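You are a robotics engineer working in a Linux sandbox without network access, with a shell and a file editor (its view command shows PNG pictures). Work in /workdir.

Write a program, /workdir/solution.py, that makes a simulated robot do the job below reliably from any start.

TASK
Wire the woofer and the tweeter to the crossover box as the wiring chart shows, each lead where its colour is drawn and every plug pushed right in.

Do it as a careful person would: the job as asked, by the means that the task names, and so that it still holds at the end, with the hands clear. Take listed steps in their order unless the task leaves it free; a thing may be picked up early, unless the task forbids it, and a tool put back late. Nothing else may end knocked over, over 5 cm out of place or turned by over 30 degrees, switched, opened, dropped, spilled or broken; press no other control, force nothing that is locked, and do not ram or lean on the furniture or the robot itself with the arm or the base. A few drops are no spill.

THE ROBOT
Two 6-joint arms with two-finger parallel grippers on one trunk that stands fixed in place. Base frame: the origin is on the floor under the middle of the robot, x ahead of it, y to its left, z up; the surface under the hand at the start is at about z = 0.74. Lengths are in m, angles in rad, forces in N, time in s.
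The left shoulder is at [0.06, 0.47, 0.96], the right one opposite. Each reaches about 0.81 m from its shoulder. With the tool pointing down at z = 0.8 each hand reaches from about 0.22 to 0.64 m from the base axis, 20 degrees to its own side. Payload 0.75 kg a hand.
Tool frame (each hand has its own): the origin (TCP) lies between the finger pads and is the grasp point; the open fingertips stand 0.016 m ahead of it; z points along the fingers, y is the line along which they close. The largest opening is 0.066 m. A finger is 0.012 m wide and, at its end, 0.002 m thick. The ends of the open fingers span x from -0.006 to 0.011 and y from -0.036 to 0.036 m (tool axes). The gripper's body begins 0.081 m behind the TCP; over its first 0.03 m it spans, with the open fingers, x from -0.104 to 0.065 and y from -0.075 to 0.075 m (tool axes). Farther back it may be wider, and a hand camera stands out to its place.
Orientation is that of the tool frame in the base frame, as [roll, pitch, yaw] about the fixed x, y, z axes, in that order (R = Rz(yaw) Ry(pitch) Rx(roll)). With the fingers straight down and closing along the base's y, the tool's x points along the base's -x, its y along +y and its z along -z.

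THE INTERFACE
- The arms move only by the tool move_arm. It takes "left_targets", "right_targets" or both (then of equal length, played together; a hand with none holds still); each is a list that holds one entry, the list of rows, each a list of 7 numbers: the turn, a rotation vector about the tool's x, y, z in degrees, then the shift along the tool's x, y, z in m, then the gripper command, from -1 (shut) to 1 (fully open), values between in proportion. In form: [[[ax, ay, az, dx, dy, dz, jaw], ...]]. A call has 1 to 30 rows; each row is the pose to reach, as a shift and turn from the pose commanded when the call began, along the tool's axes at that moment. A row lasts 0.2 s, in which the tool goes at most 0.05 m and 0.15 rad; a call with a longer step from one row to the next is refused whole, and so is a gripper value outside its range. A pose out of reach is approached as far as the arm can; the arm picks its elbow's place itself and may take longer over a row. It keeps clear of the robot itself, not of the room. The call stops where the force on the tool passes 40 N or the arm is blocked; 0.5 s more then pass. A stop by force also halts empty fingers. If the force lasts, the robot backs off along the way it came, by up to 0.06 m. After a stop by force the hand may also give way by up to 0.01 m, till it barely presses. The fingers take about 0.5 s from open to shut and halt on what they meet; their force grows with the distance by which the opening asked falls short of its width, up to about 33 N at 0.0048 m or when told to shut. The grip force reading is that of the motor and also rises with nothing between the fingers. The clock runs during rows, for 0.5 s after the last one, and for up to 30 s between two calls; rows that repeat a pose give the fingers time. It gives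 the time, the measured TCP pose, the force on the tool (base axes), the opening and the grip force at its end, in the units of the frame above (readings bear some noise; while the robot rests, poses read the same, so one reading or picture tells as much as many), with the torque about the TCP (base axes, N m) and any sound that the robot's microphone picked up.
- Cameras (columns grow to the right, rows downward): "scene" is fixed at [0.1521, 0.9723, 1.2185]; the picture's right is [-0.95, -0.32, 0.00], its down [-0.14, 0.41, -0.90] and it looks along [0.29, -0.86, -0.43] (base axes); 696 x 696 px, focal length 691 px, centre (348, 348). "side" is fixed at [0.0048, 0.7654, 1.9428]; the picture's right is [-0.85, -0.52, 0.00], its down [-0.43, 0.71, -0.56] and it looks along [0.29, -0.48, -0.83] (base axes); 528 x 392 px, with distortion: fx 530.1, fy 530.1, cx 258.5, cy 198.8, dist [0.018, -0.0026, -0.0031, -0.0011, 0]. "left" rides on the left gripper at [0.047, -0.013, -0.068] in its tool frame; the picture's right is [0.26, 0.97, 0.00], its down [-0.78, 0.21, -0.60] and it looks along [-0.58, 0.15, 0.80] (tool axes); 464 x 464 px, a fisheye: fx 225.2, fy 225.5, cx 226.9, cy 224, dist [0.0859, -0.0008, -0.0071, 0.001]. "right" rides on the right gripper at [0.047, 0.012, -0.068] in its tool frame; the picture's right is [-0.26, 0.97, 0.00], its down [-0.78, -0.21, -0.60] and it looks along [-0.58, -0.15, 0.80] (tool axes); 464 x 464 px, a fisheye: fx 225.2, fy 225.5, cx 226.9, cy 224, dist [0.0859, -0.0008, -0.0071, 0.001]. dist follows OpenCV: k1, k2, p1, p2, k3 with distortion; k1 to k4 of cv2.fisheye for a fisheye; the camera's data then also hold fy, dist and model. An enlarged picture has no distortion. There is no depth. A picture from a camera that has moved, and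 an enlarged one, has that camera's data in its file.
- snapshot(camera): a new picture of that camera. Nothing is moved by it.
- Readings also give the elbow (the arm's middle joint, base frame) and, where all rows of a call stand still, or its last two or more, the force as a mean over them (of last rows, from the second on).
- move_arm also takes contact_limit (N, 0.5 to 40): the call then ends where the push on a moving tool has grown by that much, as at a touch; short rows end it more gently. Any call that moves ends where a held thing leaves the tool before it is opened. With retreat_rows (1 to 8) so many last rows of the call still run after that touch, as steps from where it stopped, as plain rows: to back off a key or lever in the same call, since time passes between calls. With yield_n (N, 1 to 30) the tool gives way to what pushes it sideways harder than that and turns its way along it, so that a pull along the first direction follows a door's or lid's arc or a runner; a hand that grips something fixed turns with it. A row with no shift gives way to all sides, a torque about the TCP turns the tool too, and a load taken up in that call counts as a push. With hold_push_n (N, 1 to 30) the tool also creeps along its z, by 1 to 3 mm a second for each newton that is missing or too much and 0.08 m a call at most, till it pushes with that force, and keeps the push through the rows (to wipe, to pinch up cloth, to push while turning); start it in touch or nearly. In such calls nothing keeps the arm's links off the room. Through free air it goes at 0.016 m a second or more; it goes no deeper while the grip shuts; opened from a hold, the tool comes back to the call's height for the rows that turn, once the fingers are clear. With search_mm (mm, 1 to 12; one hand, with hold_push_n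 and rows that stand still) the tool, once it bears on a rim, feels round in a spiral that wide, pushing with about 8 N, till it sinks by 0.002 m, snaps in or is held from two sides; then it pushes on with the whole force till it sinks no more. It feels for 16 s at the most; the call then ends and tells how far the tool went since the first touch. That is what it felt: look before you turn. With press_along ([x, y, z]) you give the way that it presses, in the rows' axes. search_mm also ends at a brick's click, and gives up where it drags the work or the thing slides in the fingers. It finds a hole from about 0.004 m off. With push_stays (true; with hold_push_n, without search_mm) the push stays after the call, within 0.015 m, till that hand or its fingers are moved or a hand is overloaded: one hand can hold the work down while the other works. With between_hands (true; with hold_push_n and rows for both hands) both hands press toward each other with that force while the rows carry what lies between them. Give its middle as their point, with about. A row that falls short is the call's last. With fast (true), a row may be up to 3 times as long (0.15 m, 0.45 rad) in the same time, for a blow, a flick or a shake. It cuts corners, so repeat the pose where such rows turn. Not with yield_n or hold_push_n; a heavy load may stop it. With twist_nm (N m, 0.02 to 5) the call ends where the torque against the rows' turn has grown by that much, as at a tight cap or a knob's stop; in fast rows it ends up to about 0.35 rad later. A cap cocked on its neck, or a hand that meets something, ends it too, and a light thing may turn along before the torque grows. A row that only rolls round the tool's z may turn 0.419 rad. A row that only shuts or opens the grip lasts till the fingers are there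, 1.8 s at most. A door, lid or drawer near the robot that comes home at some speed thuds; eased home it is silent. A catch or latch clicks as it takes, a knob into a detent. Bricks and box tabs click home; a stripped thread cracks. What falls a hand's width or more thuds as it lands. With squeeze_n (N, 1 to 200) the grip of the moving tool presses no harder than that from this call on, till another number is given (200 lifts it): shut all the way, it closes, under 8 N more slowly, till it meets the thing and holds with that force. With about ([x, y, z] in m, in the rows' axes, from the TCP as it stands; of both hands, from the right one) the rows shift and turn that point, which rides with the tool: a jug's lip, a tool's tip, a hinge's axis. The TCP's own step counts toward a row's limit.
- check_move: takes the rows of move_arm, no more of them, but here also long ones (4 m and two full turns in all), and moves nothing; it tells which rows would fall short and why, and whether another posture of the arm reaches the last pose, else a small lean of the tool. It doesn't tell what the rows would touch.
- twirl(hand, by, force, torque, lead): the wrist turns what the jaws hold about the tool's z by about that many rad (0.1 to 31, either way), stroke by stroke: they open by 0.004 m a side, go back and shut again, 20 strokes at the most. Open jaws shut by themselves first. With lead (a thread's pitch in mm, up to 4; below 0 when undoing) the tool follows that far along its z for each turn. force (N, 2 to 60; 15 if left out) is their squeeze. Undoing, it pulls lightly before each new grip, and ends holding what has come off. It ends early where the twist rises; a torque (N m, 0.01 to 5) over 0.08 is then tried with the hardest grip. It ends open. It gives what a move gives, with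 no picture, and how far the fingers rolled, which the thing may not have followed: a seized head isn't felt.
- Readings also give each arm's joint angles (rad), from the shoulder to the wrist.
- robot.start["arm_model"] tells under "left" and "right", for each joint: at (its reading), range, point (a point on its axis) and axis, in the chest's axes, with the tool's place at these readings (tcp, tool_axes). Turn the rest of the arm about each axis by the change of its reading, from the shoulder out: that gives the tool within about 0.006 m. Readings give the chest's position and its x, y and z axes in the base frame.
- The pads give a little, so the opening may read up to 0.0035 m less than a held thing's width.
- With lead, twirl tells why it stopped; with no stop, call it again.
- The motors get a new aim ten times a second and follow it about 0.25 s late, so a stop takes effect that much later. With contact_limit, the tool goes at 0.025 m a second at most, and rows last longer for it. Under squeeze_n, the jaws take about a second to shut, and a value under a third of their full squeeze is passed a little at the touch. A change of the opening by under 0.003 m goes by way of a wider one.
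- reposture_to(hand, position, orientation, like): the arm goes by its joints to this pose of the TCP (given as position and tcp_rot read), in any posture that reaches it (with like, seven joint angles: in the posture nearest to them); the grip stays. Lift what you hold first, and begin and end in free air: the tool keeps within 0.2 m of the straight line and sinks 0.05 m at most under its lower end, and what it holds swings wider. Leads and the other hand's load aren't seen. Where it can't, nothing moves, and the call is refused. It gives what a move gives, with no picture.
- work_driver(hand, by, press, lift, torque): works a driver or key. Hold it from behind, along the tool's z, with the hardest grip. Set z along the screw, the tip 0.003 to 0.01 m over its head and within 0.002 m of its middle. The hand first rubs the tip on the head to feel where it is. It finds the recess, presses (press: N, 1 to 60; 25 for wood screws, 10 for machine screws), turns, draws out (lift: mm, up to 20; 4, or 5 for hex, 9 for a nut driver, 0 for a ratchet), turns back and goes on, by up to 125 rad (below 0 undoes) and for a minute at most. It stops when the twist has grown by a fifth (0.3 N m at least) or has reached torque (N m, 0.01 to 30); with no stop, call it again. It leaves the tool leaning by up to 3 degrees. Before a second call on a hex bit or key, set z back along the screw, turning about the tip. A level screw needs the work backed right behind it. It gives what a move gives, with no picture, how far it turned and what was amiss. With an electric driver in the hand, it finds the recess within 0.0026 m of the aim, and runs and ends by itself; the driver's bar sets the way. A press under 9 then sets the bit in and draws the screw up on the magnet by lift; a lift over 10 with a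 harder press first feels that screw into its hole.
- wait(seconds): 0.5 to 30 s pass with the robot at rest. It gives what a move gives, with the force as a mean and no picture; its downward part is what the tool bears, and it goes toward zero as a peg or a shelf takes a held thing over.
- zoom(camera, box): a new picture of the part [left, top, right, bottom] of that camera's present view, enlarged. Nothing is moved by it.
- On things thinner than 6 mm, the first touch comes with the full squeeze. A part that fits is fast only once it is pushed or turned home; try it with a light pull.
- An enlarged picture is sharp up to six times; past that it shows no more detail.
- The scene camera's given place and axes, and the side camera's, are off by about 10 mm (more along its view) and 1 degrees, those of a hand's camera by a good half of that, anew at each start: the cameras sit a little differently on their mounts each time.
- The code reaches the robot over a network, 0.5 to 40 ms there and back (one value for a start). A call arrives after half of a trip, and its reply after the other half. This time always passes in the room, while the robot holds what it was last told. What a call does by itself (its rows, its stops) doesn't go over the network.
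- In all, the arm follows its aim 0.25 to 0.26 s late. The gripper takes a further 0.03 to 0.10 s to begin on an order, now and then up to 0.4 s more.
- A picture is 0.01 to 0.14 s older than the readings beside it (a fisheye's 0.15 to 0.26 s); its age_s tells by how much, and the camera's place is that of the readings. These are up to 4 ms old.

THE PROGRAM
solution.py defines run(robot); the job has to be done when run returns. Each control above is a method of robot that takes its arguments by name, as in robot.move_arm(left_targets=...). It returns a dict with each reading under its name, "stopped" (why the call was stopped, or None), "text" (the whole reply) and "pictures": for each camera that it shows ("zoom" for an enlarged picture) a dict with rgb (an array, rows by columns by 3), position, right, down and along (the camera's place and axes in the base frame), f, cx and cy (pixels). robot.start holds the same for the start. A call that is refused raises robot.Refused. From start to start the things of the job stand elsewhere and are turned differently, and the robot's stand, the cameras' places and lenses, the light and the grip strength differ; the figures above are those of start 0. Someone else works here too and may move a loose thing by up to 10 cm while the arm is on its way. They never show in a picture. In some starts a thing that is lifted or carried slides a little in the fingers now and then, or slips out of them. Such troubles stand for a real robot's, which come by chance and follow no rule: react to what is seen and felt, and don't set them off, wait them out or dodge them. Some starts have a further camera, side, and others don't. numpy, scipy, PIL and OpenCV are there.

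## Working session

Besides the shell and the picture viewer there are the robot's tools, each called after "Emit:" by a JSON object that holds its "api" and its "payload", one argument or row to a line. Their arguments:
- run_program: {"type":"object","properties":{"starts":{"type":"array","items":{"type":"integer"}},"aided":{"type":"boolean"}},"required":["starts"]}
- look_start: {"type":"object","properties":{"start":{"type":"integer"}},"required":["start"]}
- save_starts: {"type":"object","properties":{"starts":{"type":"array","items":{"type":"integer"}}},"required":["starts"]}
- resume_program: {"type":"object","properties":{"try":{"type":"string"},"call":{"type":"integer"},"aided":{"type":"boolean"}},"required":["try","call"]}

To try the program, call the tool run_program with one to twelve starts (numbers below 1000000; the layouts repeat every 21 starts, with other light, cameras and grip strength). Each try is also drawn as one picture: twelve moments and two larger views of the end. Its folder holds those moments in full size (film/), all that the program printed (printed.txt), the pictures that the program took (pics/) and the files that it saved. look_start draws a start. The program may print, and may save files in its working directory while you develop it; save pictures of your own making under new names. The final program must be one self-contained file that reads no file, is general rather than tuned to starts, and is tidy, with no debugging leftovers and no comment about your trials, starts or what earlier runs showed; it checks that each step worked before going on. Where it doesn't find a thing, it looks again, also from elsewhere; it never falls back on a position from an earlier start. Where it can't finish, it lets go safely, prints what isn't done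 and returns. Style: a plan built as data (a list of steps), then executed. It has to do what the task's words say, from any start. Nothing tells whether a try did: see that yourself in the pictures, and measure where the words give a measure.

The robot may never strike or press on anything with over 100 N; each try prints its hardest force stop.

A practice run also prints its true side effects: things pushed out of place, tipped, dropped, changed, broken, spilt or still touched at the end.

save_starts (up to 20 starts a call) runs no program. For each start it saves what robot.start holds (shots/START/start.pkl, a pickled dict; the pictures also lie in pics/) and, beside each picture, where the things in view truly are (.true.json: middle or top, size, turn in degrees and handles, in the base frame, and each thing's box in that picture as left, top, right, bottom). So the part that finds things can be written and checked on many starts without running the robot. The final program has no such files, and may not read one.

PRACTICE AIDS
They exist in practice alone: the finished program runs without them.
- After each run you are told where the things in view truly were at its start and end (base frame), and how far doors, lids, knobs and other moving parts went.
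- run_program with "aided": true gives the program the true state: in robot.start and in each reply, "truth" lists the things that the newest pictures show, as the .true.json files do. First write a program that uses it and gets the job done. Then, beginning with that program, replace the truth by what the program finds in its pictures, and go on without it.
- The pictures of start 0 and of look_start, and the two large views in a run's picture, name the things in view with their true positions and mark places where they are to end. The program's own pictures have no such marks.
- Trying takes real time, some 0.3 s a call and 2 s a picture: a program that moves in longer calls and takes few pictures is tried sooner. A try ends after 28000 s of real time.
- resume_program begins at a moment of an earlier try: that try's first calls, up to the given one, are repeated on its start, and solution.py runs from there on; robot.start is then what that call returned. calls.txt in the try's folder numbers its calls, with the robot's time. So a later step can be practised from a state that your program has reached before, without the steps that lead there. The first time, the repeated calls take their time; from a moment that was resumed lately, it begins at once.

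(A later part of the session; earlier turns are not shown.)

```bash
cd /workdir/dev; cat b_arm.py c_bench.py z_dev.py x_exp7.py
```

```text
# ---------------------------------------------------------------- an arm

JOINTS = [0, 1, 3, 4, 5, 6]
FRICTION = np.array([2.5, 16, 6.5, 2, 3, 2]) * 1e-3
FRICTION_TORQUES = np.array([0.5, 1.8, 2.1, 0.25, 1.4, 0.1])
STIFFNESS = np.array([170, 265, 300, 70, 150, 30])
FULL_OPENING = 66 * MM
WRIST = 0.2
HAND_DOWN = np.diag([-1.0, 1, -1, 1])


def hand_pose(position, yaw=0.0, pitch=0.0, lean=0.0):
    """The fingers down, then pitched ahead, leant about the heading, and turned to it."""
    return level(position, yaw) @ pose(turn=(lean, 0, 0)) @ pose(turn=(0, -pitch, 0)) @ HAND_DOWN


def shifted(T, by):
    return pose(by) @ T


def drawn_up(tool, height):
    """The tool, drawn back along its fingers till it is that much higher."""
    return tool @ pose((0, 0, height / tool[2, 2]))


def jaw_for(opening):
    return float(min(1, 2 * opening / FULL_OPENING - 1))


def between(start, goal, pace, turn_pace):
    """Even steps from start (left out) to goal."""
    shift, turn = goal[:3, 3] - start[:3, 3], turn_of(inv(start) @ goal)
    count = max(1, int(np.ceil(max(np.linalg.norm(shift) / pace, np.linalg.norm(turn) / turn_pace))))
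    return [shifted(start @ pose(turn=turn * k / count), shift * k / count) for k in range(1, count + 1)]


class Arm:
    """An arm with its camera. Poses are the tool's true ones, as far as the joints' offsets are known."""

    def __init__(self, robot, side):
        self.robot, self.side = robot, side
        self.outward = 1 if side == "left" else -1
        model, chest = robot.start["arm_model"][side], np.array(robot.start["chest position"])
        self.zero = np.array(model["at"])[JOINTS]
        self.limits = np.array(model["range"])[JOINTS]
        self.points = np.array(model["point"])[JOINTS] + chest
        self.axes = unit(np.array(model["axis"])[JOINTS])
        self.tool_zero = pose(model["tcp"] + chest, Rotation.from_matrix(np.transpose(model["tool_axes"])).as_rotvec())
        turn = Rotation.from_euler("xyz", [-36.6, 0, 90 - 14.8 * self.outward], degrees=True)
        self.mount = pose(MM * np.array([47.4, -12.5 * self.outward, -67.5]), turn.as_rotvec())
        self.lens = View(robot.start["pictures"][side], np.eye(4))
        self.offsets = np.zeros(6)
        self.sag = np.zeros(6)
        self.friction = FRICTION.copy()
        self.heading = np.zeros(6)
        self.jaw = 1.0
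        self.take(robot.start)
        self.command = self.read_pose

    def forward(self, angles):
        """The tool's pose at these joint angles, and its Jacobian."""
        T, axes, points = np.eye(4), [], []
        for axis, point, angle in zip(self.axes, self.points, angles - self.zero):
            axes.append(T[:3, :3] @ axis)
            points.append(apply(T, point))
            link = pose(turn=axis * angle)
            link[:3, 3] = point - link[:3, :3] @ point
            T = T @ link
        T = T @ self.tool_zero
        return T, np.r_[np.cross(axes, T[:3, 3] - points).T, np.transpose(axes)]

    def inverse(self, goal, angles):
        """The joint angles for a pose, sought from the given ones."""
        for _ in range(30):
            T, slope = self.forward(angles)
            miss = np.r_[goal[:3, 3] - T[:3, 3], turn_of(goal @ inv(T))]
            if np.abs(miss).max() < 1e-5:
                break
            step = np.linalg.solve(slope.T @ slope + 1e-5 * np.eye(6), slope.T @ miss)
            angles = angles + step / max(1, np.abs(step).max() / 0.4)
        return angles

    def take(self, reply):
        self.reply = reply
        turn = Rotation.from_euler("xyz", reply[self.side + "_tcp_rot"])
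        self.read_pose = pose(reply[self.side + "_position"], turn.as_rotvec())
        self.read = self.inverse(self.read_pose, np.array(reply[self.side + "_joint angles"])[JOINTS])
        self.opening = reply[self.side + "_grip_width"]

    @property
    def tool(self):
        return self.forward(self.read + self.offsets)[0]

    @property
    def force(self):
        return np.array(self.reply.get(self.side + "_mean force", self.reply[self.side + "_wrist_force"]))

    @property
    def tug(self):
        """How hard something pulls at the tool, beyond what the joints' friction can show."""
        slope = self.forward(self.read)[1].T / FRICTION_TORQUES[:, None]
        shares = slope @ np.r_[self.force, self.reply[self.side + "_torque"]]
        return np.linalg.norm(np.linalg.pinv(slope[:, :3]) @ (shares - np.clip(shares, -1, 1)))

    def send(self, commands, rest=0):
        """Plays commanded poses, then rests for so many rows."""
        path = [self.command]
        for command in commands:
            path += between(path[-1], command, 0.045, 0.135)
        path = path[1:] + path[-1:] * rest
        for first in range(0, len(path), 30):
            steps = [inv(self.command) @ T for T in path[first:first + 30]]
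            rows = [[*(turn_of(T) / DEG).tolist(), *T[:3, 3].tolist(), self.jaw] for T in steps]
            self.take(self.robot.move_arm(**{self.side + "_targets": [rows]}))
            self.command = self.command @ steps[-1]
            note("send", side=self.side, command=self.command, read=self.read, reply=self.reply, n=len(rows))  #DEV
            if self.reply["stopped"]:
                self.command, self.heading = self.read_pose, np.zeros(6)
                raise Trouble(f"the {self.side} arm {self.reply['stopped']}")
            if "out of reach" in self.reply["text"]:
                self.command = self.forward(self.read + self.sag + self.heading * self.friction)[0]
                raise Trouble(f"the {self.side} arm fell short")

    def orders(self, goals, pace):
        """The commands that lead through the goals, each joint led by as much as friction holds it back."""
        angles, at, commands = self.read + self.offsets, self.tool, []
        for goal in goals:
            for T in between(at, goal, pace, max(3 * pace, 0.03)):
                before, angles = angles, self.inverse(T, angles)
                self.heading = np.where(np.abs(angles - before) > 4e-4, np.sign(angles - before), self.heading)
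                led = angles - self.offsets + self.sag + self.heading * self.friction
                commands.append(self.forward(np.clip(led, *(self.limits + (0.03, -0.03)).T))[0])
            at = goal
        return commands

    def go(self, *goals, opening=None, pace=0.03, rest=2, gain=1.0, free=True):
        """Moves along straight lines through the goals, and learns that share of how far the joints lag."""
        if opening is not None:
            self.jaw = jaw_for(opening)
        heading, read = self.heading, self.read
        self.send(self.orders(goals, pace), rest)
        if free and abs(self.force[2]) > 13:
            what = "bears on something" if self.force[2] > 0 else "is held down"
            self.relax(self.sag)
            raise Trouble(f"the {self.side} hand {what}")
        lag = self.inverse(self.command, self.read) - self.read
        short = (lag - self.sag) * self.heading - self.friction
        if np.abs(self.read - read).max() < 0.03:
            learnt = self.friction + (heading * self.heading < 0) * short * [0.1, 0.4, 0.2, 0.1, 0.1, 0.1]
            self.friction = np.clip(learnt, FRICTION / 2, FRICTION * 1.6)
        self.sag = self.sag + gain * (lag - self.heading * self.friction - self.sag)
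        note("go", side=self.side, goal=goals[-1], tool=self.tool, heading=self.heading, lag=lag, friction=self.friction, want=self.inverse(goals[-1], self.read + self.offsets) - self.offsets, read=self.read, sag=self.sag)  #DEV

    def give_way(self, load):
        """Eases the joints' lead by as much as takes this load off the tool."""
        self.sag = self.sag + self.forward(self.read)[1][:3].T @ load / STIFFNESS

    def relax(self, sag):
        """Stops pressing: the arm stays where it is, with the sag that it had in free air."""
        self.sag, self.heading = sag, np.zeros(6)
        self.send([self.forward(self.read + sag)[0]], 1)

    def posture(self, goal):
        """The joint angles for a pose, with the elbow up and the wrist bent down."""
        way = apply(goal, (0, 0, -WRIST)) - self.points[1]
        waist = -self.outward * np.arctan2(way[1], way[0])
        roll = waist + self.outward * np.arctan2(-goal[0, 1], goal[1, 1])
        angles = self.inverse(goal, np.array([waist, 0.3, 1.5, 0, 1.1, roll]))
        return (angles + np.pi) % (2 * np.pi) - np.pi

    def strain(self, goal):
        """0 for a pose that the arm takes with ease, over 1 for one that it should not try."""
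        stretch = (np.linalg.norm(apply(goal, (0, 0, -WRIST)) - self.points[1]) - 0.55) / 0.045
        if stretch > 1.3:
            return (2 * stretch) ** 2
        angles = self.posture(goal) - self.offsets
        room = np.minimum(angles - self.limits[:, 0], self.limits[:, 1] - angles).min()
        return max(0, stretch, (0.5 - angles[4]) / 0.35, (0.3 - room) / 0.25, (0.13 - room) / 0.05) ** 2

    def route(self, goal, height):
        """The poses that lead up to that height and across to above the goal, turning the way that the joints can."""
        start = self.tool
        first, last = (shifted(T, (0, 0, max(0, height - T[2, 3]))) for T in (start, goal))
        goals = [first]
        if np.linalg.norm(turn_of(inv(start) @ goal)) > 0.6:
            for share in (0.25, 0.5, 0.75):
                goals.append(self.forward((self.read + self.offsets) * (1 - share) + self.posture(last) * share)[0])
                goals[-1][:3, 3] = first[:3, 3] * (1 - share) + last[:3, 3] * share
        return goals + [last]

    def travel(self, goal, height, opening=None, rest=2):
        """Goes up to that height, across, and down to the goal."""
        goals = self.route(goal, height)
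        if apart(self.tool, goals[-1]) > 0.1 and goal[2, 3] < height - 0.02:
            self.go(*goals, opening=opening, rest=1)
            goals = []
        self.go(*goals, goal, opening=opening, rest=rest)

    def grip(self, opening):
        self.jaw = jaw_for(opening)
        self.send([self.command], 2)

    def look(self, at=None, size=0.0):
        """A new view from the hand's camera, enlarged to size about a point if one is given."""
        place = self.tool @ self.mount
        if at is None:
            picture = self.robot.snapshot(camera=self.side)["pictures"][self.side]
        else:
            half = np.clip(self.lens.focal[0] * size / 2 / np.linalg.norm(at - place[:3, 3]), 40, 150)
            middle = np.clip(self.lens.pixels(apply(inv(place), at)), half, len(self.lens.rgb) - half)
            box = np.r_[middle - half, middle + half].round().astype(int).tolist()
            picture = self.robot.zoom(camera=self.side, box=box)["pictures"]["zoom"]
        view = View(picture, place)
        view.hidden += hull_mask(view, finger_solids(self.tool, self.opening), 1)
        note("look", side=self.side, view=view, tool=self.tool, read=self.read, opening=self.opening, mount=self.mount, offsets=self.offsets)  #DEV
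        return view


# ---------------------------------------------------------------- the boxes


def upright(T):
    """The pose of a pair of sockets, set level and at its known height."""
    return level([*T[:2, 3], TABLE + SOCKET_HEIGHT], yaw_of(T))


class Sighting:
    """A pair of sockets as one arm saw it."""

    def __init__(self, arm, fit):
        self.arm, self.read, self.from_tool = arm, arm.read, inv(arm.tool) @ fit.pose
        self.distance = np.linalg.norm(self.from_tool[:3, 3])
        floor = np.diag(np.r_[[0.5 * MM] * 3, [0.15 * DEG] * 3] ** 2)
        self.weight = np.linalg.cholesky(np.linalg.inv(fit.covariance + floor)).T

    @property
    def pose(self):
        return self.arm.forward(self.read + self.arm.offsets)[0] @ self.from_tool


def group_sightings(sightings):
    """The sightings in groups of one pair each, from left to right. The nearest ones found the groups."""
    groups = []
    for sighting in sorted(sightings, key=lambda s: s.distance):
        gaps = [abs(group[0].pose[1, 3] - sighting.pose[1, 3]) for group in groups]
        if min(gaps, default=1) < 0.06:
            groups[np.argmin(gaps)].append(sighting)
        elif min(gaps, default=1) > 0.08 and sighting.distance < 0.33 and len(groups) < 4:
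            groups.append([sighting])
    return sorted(groups, key=lambda group: -group[0].pose[1, 3])


def calibrate(arms, sightings):
    """Sets the joints' offsets so that all sightings agree; gives the pairs from left to right."""
    groups = group_sightings(sightings)
    weights = np.array([s.weight for group in groups for s in group])

    def unpack(x):
        for arm, offsets in zip(arms, x[:12].reshape(2, 6)):
            arm.offsets = offsets
        return [level([px, py, TABLE + SOCKET_HEIGHT], yaw) for px, py, yaw in x[12:].reshape(-1, 3)]

    def misses(x):
        gaps = np.array([inv(pair) @ s.pose for pair, group in zip(unpack(x), groups) for s in group])
        gaps = np.c_[gaps[:, :3, 3], Rotation.from_matrix(gaps[:, :3, :3]).as_rotvec()]
        return np.r_[np.einsum("nij,nj->ni", weights, gaps).ravel(), x[:12] / 0.03]

    first = [arm.offsets for arm in arms] + [[*g[0].pose[:2, 3], yaw_of(g[0].pose)] for g in groups]
    return unpack(least_squares(misses, np.concatenate(first), x_scale=0.01, loss="soft_l1", f_scale=2, ftol=1e-3).x)


# ---------------------------------------------------------------- holds and leads

CABLE_LENGTH = 0.33
AJAR = 25 * MM
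SEATED = pose((-FRONT, 0, 0))
HAND_BODY = MM * np.array([[x, side * y, -81] for x, y in ((-104, 25), (-20, 75), (20, 75), (65, 25)) for side in (1, -1)])


@dataclass
class Hold:
    """How the plug for a socket is taken and held."""
    cost: float
    arm: Arm
    index: int
    taken: np.ndarray  # its pose in the tool frame as meant; plug is that as last seen
    lean: float = 0.0  # its roll in the socket
    skew: float = 0.0  # how far the shutting fingers turn it on the table
    opening: float = AJAR

    def __post_init__(self):
        self.plug = self.taken

    def tool_at(self, plug):
        return plug @ pose(turn=(0, 0, self.skew)) @ inv(self.taken)


def easiest(holds):
    return min(holds, key=lambda hold: hold.cost)


def plug_in_hand(pitch, back=2 * MM):
    """A plug's pose in the frame of a tool that takes it from the table at this pitch, so far behind its middle."""
    pad = np.array([3.4 * MM, 0, 16 * MM - (5.6 * MM - 5.2 * MM * np.sin(pitch)) / np.cos(pitch)])
    return pose(pad) @ inv(hand_pose((-back, 0, 0), pitch=pitch))


def squared_up(plug):
    """A plug's pose in the tool frame once the shut fingers have set it straight."""
    return pose(plug[:3, 3] * [1, 0, 1]) @ inv(hand_pose((0, 0, 0), pitch=np.arctan2(plug[2, 0], -plug[0, 0])))


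def lying(T):
    """The pose of a plug, set flat on the table."""
    return level([*T[:2, 3], TABLE + HALF_WIDTH], yaw_of(T))


def hand_points(tool, opening):
    """Points all over the fingers and the body of a hand."""
    fingers = finger_solids(tool, opening)
    between_corners = [(share * solid[:, None] + (1 - share) * solid[None]).reshape(-1, 3)
                       for solid in fingers[:2] for share in (0.15, 0.3, 0.45)]
    return np.concatenate([*between_corners, *fingers[2:], apply(tool, HAND_BODY)])


def room_by_plugs(points, plugs):
    """The least distance from these points to the barrels of these plugs."""
    gaps = [1.0]
    for plug in plugs:
        x, y, z = apply(inv(plug), points).T
        gaps.append(np.linalg.norm([x - np.clip(x, -0.016, 0.011), y, z], axis=0).min() - HALF_WIDTH)
    return min(gaps)


def lead_line(first, second):
    """Where a lead with its plugs at these poses will lie, seen from above."""
    t = np.linspace(0, 1, 60)[:, None]
    weights = np.c_[(1 - t) ** 3, 3 * t * (1 - t) ** 2, 3 * t ** 2 * (1 - t), t ** 3]
    for bulge in np.arange(0.035, 0.3, 0.005):
        knots = [apply(T, (-back, 0, 0)) for T, back in ((first, 0.025), (first, bulge), (second, bulge), (second, 0.025))]
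        cable = weights @ knots
        if np.linalg.norm(np.diff(cable, axis=0), axis=1).sum() > CABLE_LENGTH - 0.01:
            break
    plugs = [apply(T, np.outer(span(25 * MM, 5 * MM), (1, 0, 0))) for T in (first, second)]
    return np.concatenate([cable, *plugs])[:, :2]


def wiring_order(chart, lies, goals):
    """The sockets in the order in which the leads get least in the way of the plugs still to be taken."""
    ends = {colour: [index for index in range(8) if chart[index] == colour] for colour in COLOURS}

    @cache
    def hindrance(index, colour, placed):
        line = lead_line(*(goals[end] if end in placed else lies[end] for end in ends[colour]))
        nearest = np.linalg.norm(line - lies[index][:2, 3], axis=1).min()
        return len(placed) * np.exp(-(nearest / 0.035) ** 2) if placed else 0.5 * np.exp(-(nearest / 0.015) ** 2)

    @cache
    def best(done):
        choices = []
        for rank, index in enumerate(sorted(set(range(8)) - done)):
            cost = 0.02 * rank + sum(hindrance(index, colour, done & frozenset(ends[colour]))
                                     for colour in COLOURS if colour != chart[index])
            for twin in set(ends[chart[index]]) - done - {index}:
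                uncrossed = (goals[index][1, 3] - lies[twin][1, 3]) * np.sign(twin - index)
                cost += 3 * max(0, apart(goals[index], lies[twin]) - 0.22) + 1.5 * np.clip(1 - uncrossed / 0.06, 0, 1.5)
            later, order = best(done | {index})
            choices.append((cost + later, [index] + order))
        return min(choices, default=(0, []))

    return best(frozenset())[1]

#DEV-BEGIN
import pickle, traceback
from copy import deepcopy
np.set_printoptions(linewidth=200, suppress=True, precision=1)
LOG = []
LAST = {}


def note(kind, **what):
    if "reply" in what:
        what["truth"] = what["reply"].get("truth")
        what["reply"] = {k: v for k, v in what["reply"].items() if k not in ("pictures", "truth", "arm_model")}
    if "view" in what:
        what.pop("view")
        what.update(pic=LAST["pic"], truth=LAST["truth"])
    LOG.append(dict(kind=kind, call=LAST.get("n", 0), **deepcopy(what)))


class Spy:
    def __init__(self, robot):
        self.r, self.start, self.Refused = robot, robot.start, robot.Refused

    def __getattr__(self, name):
        def call(**kw):
            reply = getattr(self.r, name)(**kw)
            LAST["n"] = LAST.get("n", 0) + 1
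            if reply.get("pictures"):
                pic = dict(list(reply["pictures"].values())[0])
                pic["rgb"] = cv2.imencode(".png", pic["rgb"])[1]
                LAST.update(pic=pic, truth=reply.get("truth"))
            return reply
        return call


_run = run


def run(robot):
    note("start", start={k: v for k, v in robot.start.items() if k != "pictures"}, lens={s: {k: v for k, v in robot.start["pictures"][s].items() if k != "rgb"} for s in ("left", "right")})
    try:
        _run(Spy(robot))
    except Exception:
        print(traceback.format_exc())
    try:
        for cam in ("scene",):
            p = robot.snapshot(camera=cam)
            note("end", truth=p.get("truth"))
    except Exception:
        pass
    pickle.dump(LOG, open("log.pkl", "wb"))
#DEV-END


_ws, _put_in, _go = Job.wiring_steps, Job.put_in, Arm.go
EXP = dict(count=None)


def wiring_steps(self):
    EXP["rng"] = rng = np.random.default_rng(int(self.pairs[0][1, 3] * 1e6))
    order = rng.permutation(8)
    EXP.update(job=self, todo={int(i): ("drop" if k < 3 else "slide") for k, i in enumerate(order[:6])})
    return _ws(self)


def put_in(self):
    EXP["kind"] = EXP["todo"].pop(self.hold.index, None)
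    EXP["count"] = int(EXP["rng"].integers(1, 13)) if EXP["kind"] else None
    try:
        _put_in(self)
    finally:
        EXP["count"] = None


def go(self, *a, **k):
    _go(self, *a, **k)
    if EXP["count"] is not None and EXP["job"].hold:
        EXP["count"] -= 1
        if EXP["count"] == 0:
            EXP["count"], job, rng = None, EXP["job"], EXP["rng"]
            if EXP["kind"] == "drop":
                print("drop", job.hold.index, (job.tip() * 1000).round(), "call", LAST["n"])
                self.grip(0.02)
                self.send([self.command], 3)
                self.jaw = -1.0
                raise Trouble("the held thing left the tool")
            d, p = rng.uniform(-4, 4, 2) * MM * (1, 0.4), rng.uniform(-8, 8) * DEG
            print("slide", job.hold.index, (job.tip() * 1000).round(), (d * 1000).round(1), round(p / DEG), "call", LAST["n"])
            job.hold.plug = job.hold.plug @ pose((d[0], 0, d[1]), (0, p, 0))


Job.wiring_steps, Job.put_in, Arm.go = wiring_steps, put_in, go
```

```bash
cd /workdir/dev; cat a_vision.py
```

```text
from collections import Counter, namedtuple
from copy import copy
from dataclasses import dataclass, replace
from functools import cache

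import cv2
import numpy as np
from scipy.optimize import least_squares
from scipy.spatial.transform import Rotation

MM = 0.001
DEG = np.pi / 180
TABLE = 0.74


class Trouble(Exception):
    """A step did not work; the text says what was seen or felt."""


# ---------------------------------------------------------------- poses


def pose(shift=(0, 0, 0), turn=(0, 0, 0)):
    """A 4x4 pose from a shift and a rotation vector."""
    T = np.eye(4)
    T[:3, :3] = cv2.Rodrigues(np.array(turn, float))[0]
    T[:3, 3] = shift
    return T


def inv(T):
    return np.linalg.inv(T)


def apply(T, points):
    return np.asarray(points) @ T[:3, :3].T + T[:3, 3]


def turn_of(T):
    return Rotation.from_matrix(T[:3, :3]).as_rotvec()


def yaw_of(T):
    return np.arctan2(T[1, 0], T[0, 0])


def level(position, yaw):
    return pose(position, (0, 0, yaw))


def apart(first, second):
    return np.linalg.norm(first[:3, 3] - second[:3, 3])


def unit(v):
    return v / (np.linalg.norm(v, axis=-1, keepdims=True) + 1e-12)


def grid(*axes):
    return np.stack(np.meshgrid(*axes, indexing="ij"), -1).reshape(-1, len(axes))


def span(reach, step):
    n = int(round(reach / step))
    return np.arange(-n, n + 1) * step


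# ---------------------------------------------------------------- pictures


class View:
    """One picture, its lens, and the camera's pose in the room."""

    def __init__(self, picture, place):
        rgb = picture["rgb"].astype(np.float32)
        lit = rgb[rgb[..., 1] >= np.percentile(rgb[..., 1], 55)] + 1
        self.rgb = rgb / np.median(lit / lit[:, 1:2], 0)
        self.place, self.maps = place, {}
        self.focal = np.array([picture["f"], picture.get("fy", picture["f"])])
        self.centre = np.array([picture["cx"], picture["cy"]])
        self.fisheye = picture["dist"] if picture.get("model") == "fisheye" else None
        self.hidden = np.zeros(self.rgb.shape[:2], np.float32)
        if self.fisheye is not None:
            rows, columns = np.indices(self.hidden.shape)
            self.hidden[np.hypot(columns - self.centre[0], rows - self.centre[1]) > 1.19 * self.focal[0]] = 1

    def pixels(self, points):
        """Pixels of points given in the camera's frame."""
        if self.fisheye is None:
            return points[..., :2] / np.maximum(points[..., 2:], 1e-4) * self.focal + self.centre
        radius = np.hypot(points[..., 0], points[..., 1]) + 1e-12
        angle = np.arctan2(radius, points[..., 2])
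        bent = angle * np.polyval([*self.fisheye[::-1], 1], np.minimum(angle, 1.3) ** 2)
        return points[..., :2] * (bent / radius)[..., None] * self.focal + self.centre

    def project(self, points):
        return self.pixels(apply(inv(self.place), points))

    def ray(self, pixel):
        """The unit direction, in the room, in which a pixel looks."""
        flat = (np.asarray(pixel, float) - self.centre) / self.focal
        if self.fisheye is not None:
            bent = angle = np.linalg.norm(flat) + 1e-9
            for _ in range(8):
                angle = bent / np.polyval([*self.fisheye[::-1], 1], angle ** 2)
            flat = flat * np.tan(min(angle, 1.5)) / bent
        return self.place[:3, :3] @ unit(np.r_[flat, 1])

    def channel(self, weights):
        if weights not in self.maps:
            self.maps[weights] = cv2.GaussianBlur(self.rgb @ np.array(weights, np.float32), (0, 0), 0.9)
        return self.maps[weights]

    def tint(self, colour):
        if colour not in self.maps:
            self.maps[colour] = tint(self.rgb, colour)
        return self.maps[colour]


def sample(image, pixels):
    """Image values at an array of pixels; NaN outside the picture."""
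    flat = (pixels - 0.5).astype(np.float32).reshape(-1, 2)
    rows = np.resize(flat, (len(flat) // 1024 + 1, 1024, 2))
    values = cv2.remap(image, rows, None, cv2.INTER_LINEAR, borderValue=(np.nan,) * 4)
    return values.reshape(-1, *image.shape[2:])[:len(flat)].reshape(pixels.shape[:-1] + image.shape[2:])


def hull_mask(view, solids, margin=0):
    """The pixels covered by convex solids, each given by its corners in the room."""
    mask = np.zeros(view.rgb.shape[:2], np.uint8)
    for corners in solids:
        between = (corners[:, None] + corners[None]).reshape(-1, 3) / 2
        pixels = np.clip(view.project(between) - 0.5, -3000, 3000)
        cv2.fillConvexPoly(mask, cv2.convexHull(np.round(pixels).astype(np.int32)), 1)
    return cv2.dilate(mask, np.ones((2 * margin + 1,) * 2, np.uint8)).astype(np.float32)


def find_edges(image, pixels, normals, reach, contrast):
    """Along each normal, the place of the steepest rise within reach, and whether there is one."""
    steps = np.arange(-reach - 1, reach + 1.01, 0.5)
    profile = sample(image, pixels[:, None] + steps[None, :, None] * normals[:, None])
    rise = np.nan_to_num(profile[:, 2:] - profile[:, :-2])
    favour = 1 - 0.4 * (steps[2:-2] / reach) ** 2
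    best = np.argmax(rise[:, 1:-1] * favour, axis=1) + 1
    before, peak, after = (rise[np.arange(len(rise)), best + k] for k in (-1, 0, 1))
    nudge = np.clip(0.5 * (before - after) / np.minimum(before - 2 * peak + after, -1e-6), -1, 1)
    found = (peak > contrast) & (peak >= 0.97 * np.maximum(before, after))
    return pixels + (steps[best + 1] + 0.5 * nudge)[:, None] * normals, found


class Fit:
    """A model's pose, refined until its outline lies on the picture's edges.

    outline(T) yields (points, pixel normals, image) for the model at pose T; the image rises
    across the edge along the normals. The pose is start @ pose(x), with spread as the prior on x.
    """

    def __init__(self, view, outline, start, spread, reaches, first=None, contrast=3.0):
        spread = np.array(spread, float)
        x = np.zeros(6) if first is None else np.array(first, float)
        to_camera = inv(view.place) @ start
        for reach in reaches:
            T = start @ pose(x[:3], x[3:])
            parts = []
            for points, normals, image in outline(T):
                pixels = view.project(apply(T, points))
                seen = sample(view.hidden, pixels) < 0.5
                edges, found = find_edges(image, pixels, normals, reach, contrast)
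                parts.append((points, normals, edges, seen, found & seen))
            points, normals, edges, seen, found = (np.concatenate(p) for p in zip(*parts))

            def misses(x):
                return np.sum((view.pixels(apply(to_camera @ pose(x[:3], x[3:]), points)) - edges) * normals, 1)

            for _ in range(4):
                miss = misses(x)
                slope = np.stack([(misses(x + step) - miss) / 1e-6 for step in np.eye(6) * 1e-6], 1)
                weight = found / (1 + (miss / (0.3 * reach)) ** 2) ** 2 / max(0.3 * reach, 0.8) ** 2
                knowledge = slope.T @ (slope * weight[:, None]) + np.diag(spread ** -2)
                x = x - np.linalg.solve(knowledge, slope.T @ (weight * miss) + x / spread ** 2)
        self.pose = start @ pose(x[:3], x[3:])
        self.change = x
        self.points, self.seen = points, seen
        self.good = found & (np.abs(misses(x)) < 0.45 * reaches[-1])
        self.share = self.good.sum() / max(seen.sum(), 1)
        self.covariance = np.linalg.inv(knowledge)


def flat_normals(view, T, points, tangents, outward):
    """Pixel normals of model edges, pointing the way that outward does."""
    at = view.project(apply(T, points))
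    along = view.project(apply(T, points + 1e-4 * tangents)) - at
    normals = unit(np.c_[along[:, 1], -along[:, 0]])
    away = view.project(apply(T, points + 1e-4 * outward)) - at
    return normals * np.sign(np.sum(normals * away, 1))[:, None]


# ---------------------------------------------------------------- the fingers

# One finger in the tool frame, y counted outward from its pad: three straight edges of its
# outline with the side on which they are free, and two convex solids that cover it.
FINGER_EDGES = MM * np.array([[[8.64, 0, 16.04], [-1.1, 0, 16.04]],
                              [[-1.1, 0, 16.04], [-17.37, 4.38, -30.7]],
                              [[13.15, 11.24, -5.7], [8.64, 2.15, 16.04]]])
FINGER_FREE = np.array([[0, -1, 0], [0, -1, 0], [0, 1, 1]])
FINGER_SOLIDS = [MM * np.array([[8.64, 0, 16], [-1.1, 0, 16], [8.64, 2.2, 16], [-1.1, 2.2, 16], [-25.5, 6.6, -54],
                                [-25.5, 24, -54], [19.5, 4.8, -36], [19.5, 23, -36]]),
                 MM * np.array([[x, y, z] for x, z in ((19, -33), (26, -38), (29, -45), (29, -53), (24, -64), (14, -80),
                                                       (-22, -80), (-25, -52))
                                for y in (0.1 * (16 - z), 23.5)])]


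def both_fingers(points, opening):
    right = points + [0, opening / 2, 0]
    return [right, right * [1, -1, 1]]


def finger_solids(tool, opening):
    return [apply(tool, s) for solid in FINGER_SOLIDS for s in both_fingers(solid, opening)]


def calibrate_mount(picture, nominal, opening):
    """The camera's true pose in the tool frame, from where the fingers show; None if they don't."""
    view = View(picture, np.eye(4))
    image = view.channel((0.34, 0.33, 0.33))
    ends = np.concatenate(both_fingers(FINGER_EDGES, opening))
    share = np.linspace(0.12, 0.88, 14)[None, :, None]
    on_tool = (ends[:, :1] * (1 - share) + ends[:, 1:] * share).reshape(-1, 3)
    points = apply(inv(nominal), on_tool)
    tangents = np.repeat(unit(ends[:, 1] - ends[:, 0]), 14, 0) @ nominal[:3, :3]
    outward = np.repeat(np.r_[FINGER_FREE, FINGER_FREE * [1, -1, 1]], 14, 0) @ nominal[:3, :3]

    def outline(T):
        return [(points, flat_normals(view, T, points, tangents, outward), image)]

    shifts = grid(span(12 * MM, MM), span(12 * MM, MM), span(21 * MM, 1.5 * MM))
    pixels = view.pixels(points[None] + shifts[:, None])
    step = outline(np.eye(4))[0][1] * view.focal[0] / 110
    score = np.nansum(np.clip(sample(image, pixels + step) - sample(image, pixels - step), -50, 50), 1)
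    fit = Fit(view, outline, np.eye(4), [6 * MM] * 3 + [0.5 * DEG] * 3, (6, 3, 2, 1.5),
              first=np.r_[shifts[np.argmax(score)], 0, 0, 0])
    return nominal @ inv(fit.pose) if fit.share > 0.7 else None


# ---------------------------------------------------------------- a pair of sockets

# The pair's frame lies on the panel midway between its sockets: x into the box, y left, z up.
SOCKET_HEIGHT = 0.039
SOCKET_SIDE = 26 * MM
DISC = 11 * MM


def pair_marks():
    """Points and outward normals on the two discs and on the + and - printed under them."""
    points, outward = [], []
    for side in (1, -1):
        for angle in np.linspace(0, 2 * np.pi, 48, endpoint=False):
            outward.append(np.array([0, np.cos(angle), np.sin(angle)]))
            points.append([0, side * SOCKET_SIDE, 0] + DISC * outward[-1])
        middle = np.array([0, side * SOCKET_SIDE, -24 * MM])
        y, z = np.eye(3)[1:]
        for along, across in ((y, z), (z, y))[:2 if side > 0 else 1]:
            for s in (1, -1):
                for t in (-4.8, -3, 3, 4.8):
                    points.append(middle + MM * (t * along + 1.3 * s * across))
                    outward.append(s * across)
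                for t in (-0.3, 0.3):
                    points.append(middle + MM * (6 * s * along + t * across))
                    outward.append(s * along)
    return np.array(points), np.array(outward)


MARKS, MARKS_OUT = pair_marks()
ON_RED_DISC = np.arange(len(MARKS)) < 48


def pair_scores(view, poses, gap=1.3 * MM):
    """How well each pose lays the pair's marks on dark-to-light edges, from 0 to 1."""
    rgb, scores = cv2.GaussianBlur(view.rgb, (0, 0), 0.7) + 8, []
    for in_camera in np.array_split(inv(view.place) @ poses, len(poses) // 2000 + 1):
        inner, on_edge, outer = (view.pixels((MARKS + out * MARKS_OUT) @ in_camera[:, :3, :3].transpose(0, 2, 1)
                                             + in_camera[:, None, :3, 3]) for out in (-gap, 0, gap))
        inner, outer, seen = sample(rgb, inner), sample(rgb, outer), sample(view.hidden, on_edge) < 0.5
        edge = np.clip(np.log(outer[..., 1] / inner[..., 1]) / 0.45, -1, 1)
        red = np.log(inner[..., 0] / inner[..., 1] * outer[..., 1] / outer[..., 0]) > 0.35
        edge = np.where(red == ON_RED_DISC, edge, np.minimum(edge, 0))
        scores.append(np.nansum(edge * seen, 1) / np.maximum(seen.sum(1), 0.4 * len(MARKS)))
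    return np.concatenate(scores)


def fit_pair(view, guess, spread, first=None):
    image = view.channel((0, 1, 0))
    tangents = np.cross(MARKS_OUT, [1, 0, 0])
    scale = view.focal[0] / np.linalg.norm(guess[:3, 3] - view.place[:3, 3])

    def outline(T):
        return [(MARKS, flat_normals(view, T, MARKS, tangents, MARKS_OUT), image)]

    reaches = [max(r * MM * scale, 1.5) for r in (2.5, 1.5, 0.8, 0.4, 0.3)]
    return Fit(view, outline, guess, spread, reaches, first)


def find_pairs(view):
    """Every pair of sockets that the picture shows, as fits."""
    rgb = cv2.GaussianBlur(view.rgb, (0, 0), 0.7) + 8
    red = (rgb[..., 0] > 1.9 * rgb[..., 1]) & (rgb[..., 0] > 1.7 * rgb[..., 2]) & (view.hidden < 0.5)
    eye, fits = view.place[:3, 3], []
    for contour in cv2.findContours(red.astype(np.uint8), cv2.RETR_EXTERNAL, cv2.CHAIN_APPROX_NONE)[0]:
        if cv2.contourArea(contour) < 25:
            continue
        middle, sizes, _ = cv2.minAreaRect(contour)
        ray = view.ray(np.add(middle, 0.5))
        width = np.linalg.norm(view.ray(np.add(middle, [0.5 + max(sizes) / 2, 0.5])) - ray) * 2
        if min(sizes) < 0.3 * max(sizes) or ray[0] < 0.2:
            continue
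        poses = []
        for distance in 2 * DISC / width * np.exp(span(0.3, 0.04)):
            spot = eye + distance * ray
            if abs(spot[2] - TABLE - SOCKET_HEIGHT) < 0.02 + 0.1 * distance:
                poses += [level(spot, yaw) @ pose(turn=(roll, 0, 0)) @ pose((0, -SOCKET_SIDE, 0))
                          for yaw in span(30 * DEG, 7.5 * DEG) for roll in span(6 * DEG, 2 * DEG)]
        if not poses:
            continue
        scores = pair_scores(view, np.array(poses))
        if scores.max() > 0.4:
            fit = fit_pair(view, poses[np.argmax(scores)], [0.03] * 3 + [6 * DEG, 6 * DEG, 15 * DEG])
            if fit.good.sum() > 0.55 * len(MARKS):
                fits.append(fit)
    return fits


# ---------------------------------------------------------------- a plug

# The plug's frame lies in the middle of its barrel: x along the pin, z up.
PIN = 18 * MM
FRONT = 15 * MM
TIP = np.array([FRONT + PIN, 0, 0])
HALF_WIDTH = 6 * MM
GOLD = (-0.5, -0.5, 1)
# Channel weights in which each colour is darker than the table.
COLOURS = {"red": (-1, 0.5, 0.5), "black": (0.34, 0.33, 0.33), "yellow": GOLD, "blue": (0.8, 0.2, -1)}


def ring(x, radius, squareness=2.0):
    angle = np.linspace(0, 2 * np.pi, 24, endpoint=False)
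    c, s = np.cos(angle), np.sin(angle)
    r = radius / (np.abs(c) ** squareness + np.abs(s) ** squareness) ** (1 / squareness)
    return MM * np.c_[np.full(24, x), r * c, r * s]


PLUG_SOLIDS = [np.r_[ring(15, 5.3, 4), ring(14.3, 6, 4), ring(-14.3, 6, 4), ring(-15, 5.3, 4)],
               np.r_[ring(-15, 3.8), ring(-25, 2.7)],
               np.r_[ring(15, 1.7), ring(31.5, 1.7), ring(33, 1.0)]]
CABLE_END = np.r_[ring(-21, 2.2), ring(-27, 3.5)]


def plug_outline(view, colour, pin=True, roll=15 * DEG):
    """The outline function of a plug: the rim of the union of its sleeve, pin and barrel, which is rolled that far."""
    images = [view.channel(COLOURS[colour])] * 2 + [view.channel(GOLD)] * pin
    solids = [apply(pose(turn=(roll, 0, 0)), solid) for solid in [*PLUG_SOLIDS, CABLE_END]]

    def outline(T):
        corners = [view.project(apply(T, solid)).astype(np.float32) for solid in solids]
        rims = [cv2.convexHull(c, returnPoints=False)[:, 0] for c in corners]
        parts = []
        for k, (solid, image) in enumerate(zip(solids, images)):
            loop = np.r_[rims[k], rims[k][0]]
            way = np.r_[0, np.cumsum(np.linalg.norm(np.diff(corners[k][loop], axis=0), axis=1))]
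            marks = np.linspace(0, way[-1], (90, 36, 44)[k], endpoint=False) + 1e-3
            side = np.searchsorted(way, marks) - 1
            share = ((marks - way[side]) / np.diff(way)[side])[:, None]
            points = solid[loop[side]] * (1 - share) + solid[loop[side + 1]] * share
            along = corners[k][loop[side + 1]] - corners[k][loop[side]]
            normals = unit(np.c_[along[:, 1], -along[:, 0]])
            pixels = view.project(apply(T, points))
            free = np.array([all(cv2.pointPolygonTest(corners[j][rims[j]], tuple(p), True) < -1.5
                                 for j in range(len(corners)) if j != k) for p in pixels])
            parts.append((points[free], normals[free], image))
        return parts

    return outline


def fit_plug(view, colour, guess, spread, first=None, pin=True):
    """The best fit of a plug, whose squarish barrel may be rolled any way."""
    scale = view.focal[0] / np.linalg.norm(guess[:3, 3] - view.place[:3, 3])
    reaches, fits = [max(r * MM * scale, 1.5) for r in (2, 1.3, 0.8, 0.6, 0.5)], []
    for roll in np.array([0, 15, -15, 30, -30, 45]) * DEG:
        fits.append(Fit(view, plug_outline(view, colour, pin, roll), guess, spread, reaches, first, contrast=1.5))
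        if fits[-1].share > 0.88:
            break
    return max(fits, key=lambda fit: fit.share)


def track_plug(view, colour, guess, shifts, turns, spread, pin=True):
    """A fit of a plug that lies near the guess, begun at the best of so many shifts and turns in its own frame."""
    scale = view.focal[0] / np.linalg.norm(guess[:3, 3] - view.place[:3, 3])
    outline, best = plug_outline(view, colour, pin), (-np.inf, None)
    for turn in turns:
        T, score = guess @ pose(turn=turn), 0
        for points, normals, image in outline(T):
            pixels = view.project(apply(T, points)[None] + (shifts @ guess[:3, :3].T)[:, None])
            step = normals * max(0.7 * MM * scale, 1.0)
            rise = np.nan_to_num(sample(image, pixels + step) - sample(image, pixels - step))
            score += np.sum(np.tanh(rise / 15) * (sample(view.hidden, pixels) < 0.5), 1)
        if score.max() > best[0]:
            best = score.max(), np.r_[shifts[np.argmax(score)], turn]
    return fit_plug(view, colour, guess, spread, best[1], pin)


def tint(rgb, colour):
    """How much each pixel looks like a colour, from 0 to 1. For black only differences count: 1 is much darker."""
    r, g, b = np.moveaxis(np.nan_to_num(rgb, nan=200) + 8, -1, 0)
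    if colour == "black":
        top = np.maximum(np.maximum(r, g), b)
        coloured = np.clip(4 - 6 * np.minimum(np.minimum(r, g), b) / top, 0, 1)
        return ((1 - coloured) * np.log(260 / top) / 0.5).astype(np.float32)
    if colour == "red":
        value = np.minimum(0.74 - np.maximum(g, b) / r, b / g - 0.65)
    elif colour == "yellow":
        value = np.minimum(0.8 - b / g, g / r - 0.66)
    else:
        value = 0.78 - r / b
    return np.clip(0.5 + 5 * value, 0, 1).astype(np.float32)


def best_plug_pose(view, colour, poses, shifts):
    """The score, up to about 1, and the pose at which a plug's outline best parts its colour from the rest."""
    scale = view.focal[0] / np.linalg.norm(poses[0][:3, 3] - view.place[:3, 3])
    body, gold = view.tint(colour), view.tint("yellow")
    outline, best = plug_outline(view, colour), (-1, None)
    fan = np.c_[grid(np.arange(0, 12, 3), span(6, 1.5)), np.zeros(36)].reshape(4, 9, 3) * MM
    for T in poses:
        score = 0
        for (points, normals, _), image, gap in zip(outline(T), (body, body, gold), (2.0, 1.8, 1.5)):
            pixels = view.project(apply(T, points)[None] + shifts[:, None])
            step = normals * max(gap * MM * scale, 1.0)
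            drop = np.clip(np.nan_to_num(sample(image, pixels - step) - sample(image, pixels + step)), -1, 1)
            score += np.sum(drop * (sample(view.hidden, pixels) < 0.5), 1) / 130
        T = pose(shifts[np.argmax(score)]) @ T
        behind, ahead = (np.nan_to_num(sample(body, view.project(apply(T, fan + [x, 0, 0])))).max(1).mean()
                         for x in (-41 * MM, 41 * MM))
        score = score.max() + 0.15 * np.clip(behind - ahead, -1, 1)
        if score > best[0]:
            best = score, T
    return best


def find_bars(image, step):
    """The (index, direction) of the barrel-sized bars that stand out in a map of the table."""
    for operation, size in ((cv2.MORPH_OPEN, 3), (cv2.MORPH_CLOSE, 5), (cv2.MORPH_OPEN, 7)):
        image = cv2.morphologyEx(image, operation, cv2.getStructuringElement(cv2.MORPH_ELLIPSE, (size, size)))
    cells = grid(span(21 * MM, step), span(21 * MM, step))
    yaws, responses = np.arange(0, 180, 15) * DEG, []
    for yaw in yaws:
        along, across = (cells @ level((0, 0, 0), yaw)[:2, :2]).T
        bars = [(np.abs(along) < 14 * MM) & (np.abs(across - side) < half)
                for side, half in ((0, 5 * MM), (14 * MM, 2.5 * MM), (-14 * MM, 2.5 * MM))]
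        core, left, right = (cv2.filter2D(image, -1, (bar / bar.sum()).reshape(2 * [int(len(cells) ** 0.5)])) for bar in bars)
        responses.append(core - np.maximum(left, right))
    best = np.max(responses, 0)
    best, bars = best * (best >= cv2.dilate(best, np.ones((9, 9), np.uint8))), []
    while best.max() > 0.3 and len(bars) < 8:
        row, column = np.unravel_index(np.argmax(best), best.shape)
        bars.append(((row, column), yaws[np.argmax([r[row, column] for r in responses])]))
        cv2.circle(best, (int(column), int(row)), int(16 * MM / step), 0, -1)
    return bars


def find_plugs(view, colours, on_bench):
    """The plugs that lie where on_bench(points) allows, as (colour, score, fit)."""
    step, height, eye = 1.5 * MM, TABLE + HALF_WIDTH, view.place[:3, 3]
    reach = span(1.5 * (eye[2] - height), step)
    spots = np.c_[grid(reach, reach) + eye[:2], np.full(len(reach) ** 2, height)].reshape(len(reach), -1, 3)
    pixels = view.project(spots)
    usable = (sample(view.hidden, pixels) < 0.5) & on_bench(spots.reshape(-1, 3)).reshape(len(reach), -1)
    if not usable.any():
        return []
    crop = np.ix_(*(np.flatnonzero(usable.any(axis)) for axis in (1, 0)))
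    spots, from_above, found = spots[crop], sample(view.rgb, pixels[crop]), []
    slides = grid(span(24 * MM, 2 * MM), span(7.5 * MM, 1.5 * MM), [0])
    for colour in colours:
        for cell, direction in find_bars(tint(from_above, colour) * usable[crop], step):
            yaws = direction + np.r_[span(22.5, 7.5), 180 + span(22.5, 7.5)] * DEG
            shifts = apply(level((0, 0, 0), direction), slides)
            score, guess = best_plug_pose(view, colour, [level(spots[cell], yaw) for yaw in yaws], shifts)
            if score > 0.45:
                spread = [5 * MM, 5 * MM, 1.5 * MM, 3 * DEG, 2 * DEG, 10 * DEG]
                fit = fit_plug(view, colour, guess, spread)
                found.append((colour, 0.6 * score + 0.4 * fit.share, fit))
    return found


# ---------------------------------------------------------------- the chart


def read_chart(view, crossover):
    """The colour drawn at each socket from left to right, or None.

    A level line across the chart just under its sockets meets eight strokes, two of each colour.
    """
    across, up = span(0.24, MM)[::-1], np.arange(0.03, 0.35, MM)
    spots = apply(crossover, np.insert(grid(up, across)[:, ::-1], 0, 0.25, axis=1))
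    pixels = view.project(spots).reshape(len(up), len(across), 2)
    rgb, clear = sample(view.rgb, pixels), sample(view.hidden, pixels) < 0.5
    tints = {colour: tint(rgb, colour) for colour in COLOURS}
    tints["black"] = 0.85 * cv2.morphologyEx(tints["black"], cv2.MORPH_TOPHAT, np.ones((15, 15), np.uint8))
    strokes = {colour: (image > 0.5) & clear for colour, image in tints.items()}
    chromatic = np.any([mask for colour, mask in strokes.items() if colour != "black"], 0)
    strokes["black"] &= cv2.dilate(chromatic.astype(np.uint8), np.ones((5, 7), np.uint8)) == 0
    votes = Counter()
    for row in range(len(up)):
        met = []
        for colour, mask in strokes.items():
            ends = np.flatnonzero(np.diff(np.r_[0, mask[row], 0])).reshape(-1, 2)
            met += [(first, colour) for first, last in ends if 2 <= last - first <= 12]
        order = tuple(colour for _, colour in sorted(met))
        if sorted(order) == sorted(2 * list(COLOURS)):
            votes[order] += 1
    ranked = votes.most_common(2) + [(None, 0)] * 2
    return ranked[0][0] if ranked[0][1] >= max(4, 3 * ranked[1][1]) else None
```

```bash
cd /workdir/dev; cat tl.py | head -60; python3 tl.py 027_start139 2>/dev/null | grep -n -i "trouble\|fell\|begin" | head -60
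```

```text
"""tl.py RUN [first last]: a timeline of a run"""
from tools import *
run=sys.argv[1]
if not os.path.exists('/workdir/runs/'+run): run=os.path.basename(sorted(glob.glob('/workdir/runs/'+run+'*'))[-1])
L=loadlog(run)
a=int(sys.argv[2]) if len(sys.argv)>2 else 0; b=int(sys.argv[3]) if len(sys.argv)>3 else 10**6
full=len(sys.argv)>4
t=0; steps=[]
K=np.r_[[1000]*3,[57.3]*3]
def flush():
    global steps
    if steps:
        r=[e for e in steps if e['what']=='run']; p=[e for e in steps if e['what']=='push']
        if full:
            for e in steps: print('     ',e['call'],e['what'],(e['tip']*1000).round(1),e['force'].round(1),round(e.get('owed',0)*1000,1))
        elif p: print(f"    {steps[0]['call']}-{steps[-1]['call']} run->{(r[-1]['tip']*1000).round(1) if r else ''} push n={len(p)} end {(p[-1]['tip']*1000).round(1)} F {p[-1]['force'].round(0)} minFx {min(e['force'][0] for e in p):.0f} owed {p[-1]['owed']*1000:.1f}")
    steps=[]
for e in L:
    if e['kind']=='send': t=e['reply']['t']
    if not a<=e['call']<=b: continue
    k=e['kind']
    if k=='step' and e['what'] in('run','push'): steps.append(e); continue
    if k in('send','go','look'):
        if k=='send' and e['reply']['stopped']: flush(); print('   ',e['call'],'STOP',e['reply']['stopped'][:100])
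        continue
    flush()
    if k=='step': print(e['call'],f't={t:.0f}',e['name'])
    elif k=='trouble': print('   ',e['call'],'TROUBLE',e['text'][:150])
    elif k=='hold': print('   ',e['call'],'hold',e['side'],f"cost {e['cost']:.2f} lean {e['lean']*57.3:.0f} pitch {np.arctan2(e['plug'][2,0],-e['plug'][0,0])*57.3:.0f}",*([f"skew {e['skew']*57.3:.0f} op {e['opening']*1000:.0f} at",(e['at'][:2,3]*1000).round(),round(np.arctan2(e['at'][1,0],e['at'][0,0])*57.3)] if 'skew' in e else []))
    elif k=='fit' and (full or e['what'] in('gap',) or e['share']<0.7): print('   ',e['call'],e['what'],e.get('index',''),e.get('colour',''),f"{e['share']:.2f}",(e['change']*K).round(1))
    elif k=='tug' and (full or e['tug']>3): print('   ',e['call'],'tug',round(e['tug'],1),e['force'].round(1))
    elif k=='lay': print('   ',e['call'],'lay',(e['at'][:3,3]*1000).round(),'->',(e['spot'][:2,3]*1000).round())
    elif k=='plugs' and full: print('   ',e['call'],'plugs',[(c,round(s,2),(T[:2,3]*1000).round(),round(np.arctan2(T[1,0],T[0,0])*57.3)) for c,s,T,_ in e['found']])
flush(); print('t',t)
8:    67 TROUBLE the black plug in woofer -: the held thing left the tool
18:    135 TROUBLE the red plug in LOW +: a lead pulls at the red plug
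30:    223 TROUBLE the red plug in LOW +: the red plug is not right in the socket LOW +
37:    267 TROUBLE the red plug in LOW +: the red plug is not right in the socket LOW +
45:    407 TROUBLE the black plug in LOW -: the left arm fell short
47:    410 TROUBLE the black plug in LOW -: the left arm fell short
49:    413 TROUBLE the black plug in LOW -: the left arm fell short
51:    416 TROUBLE the black plug in LOW -: the left arm fell short
58:    490 TROUBLE the blue plug in tweeter +: the held thing left the tool
73:    653 TROUBLE the blue plug in HIGH -: the held thing left the tool
```

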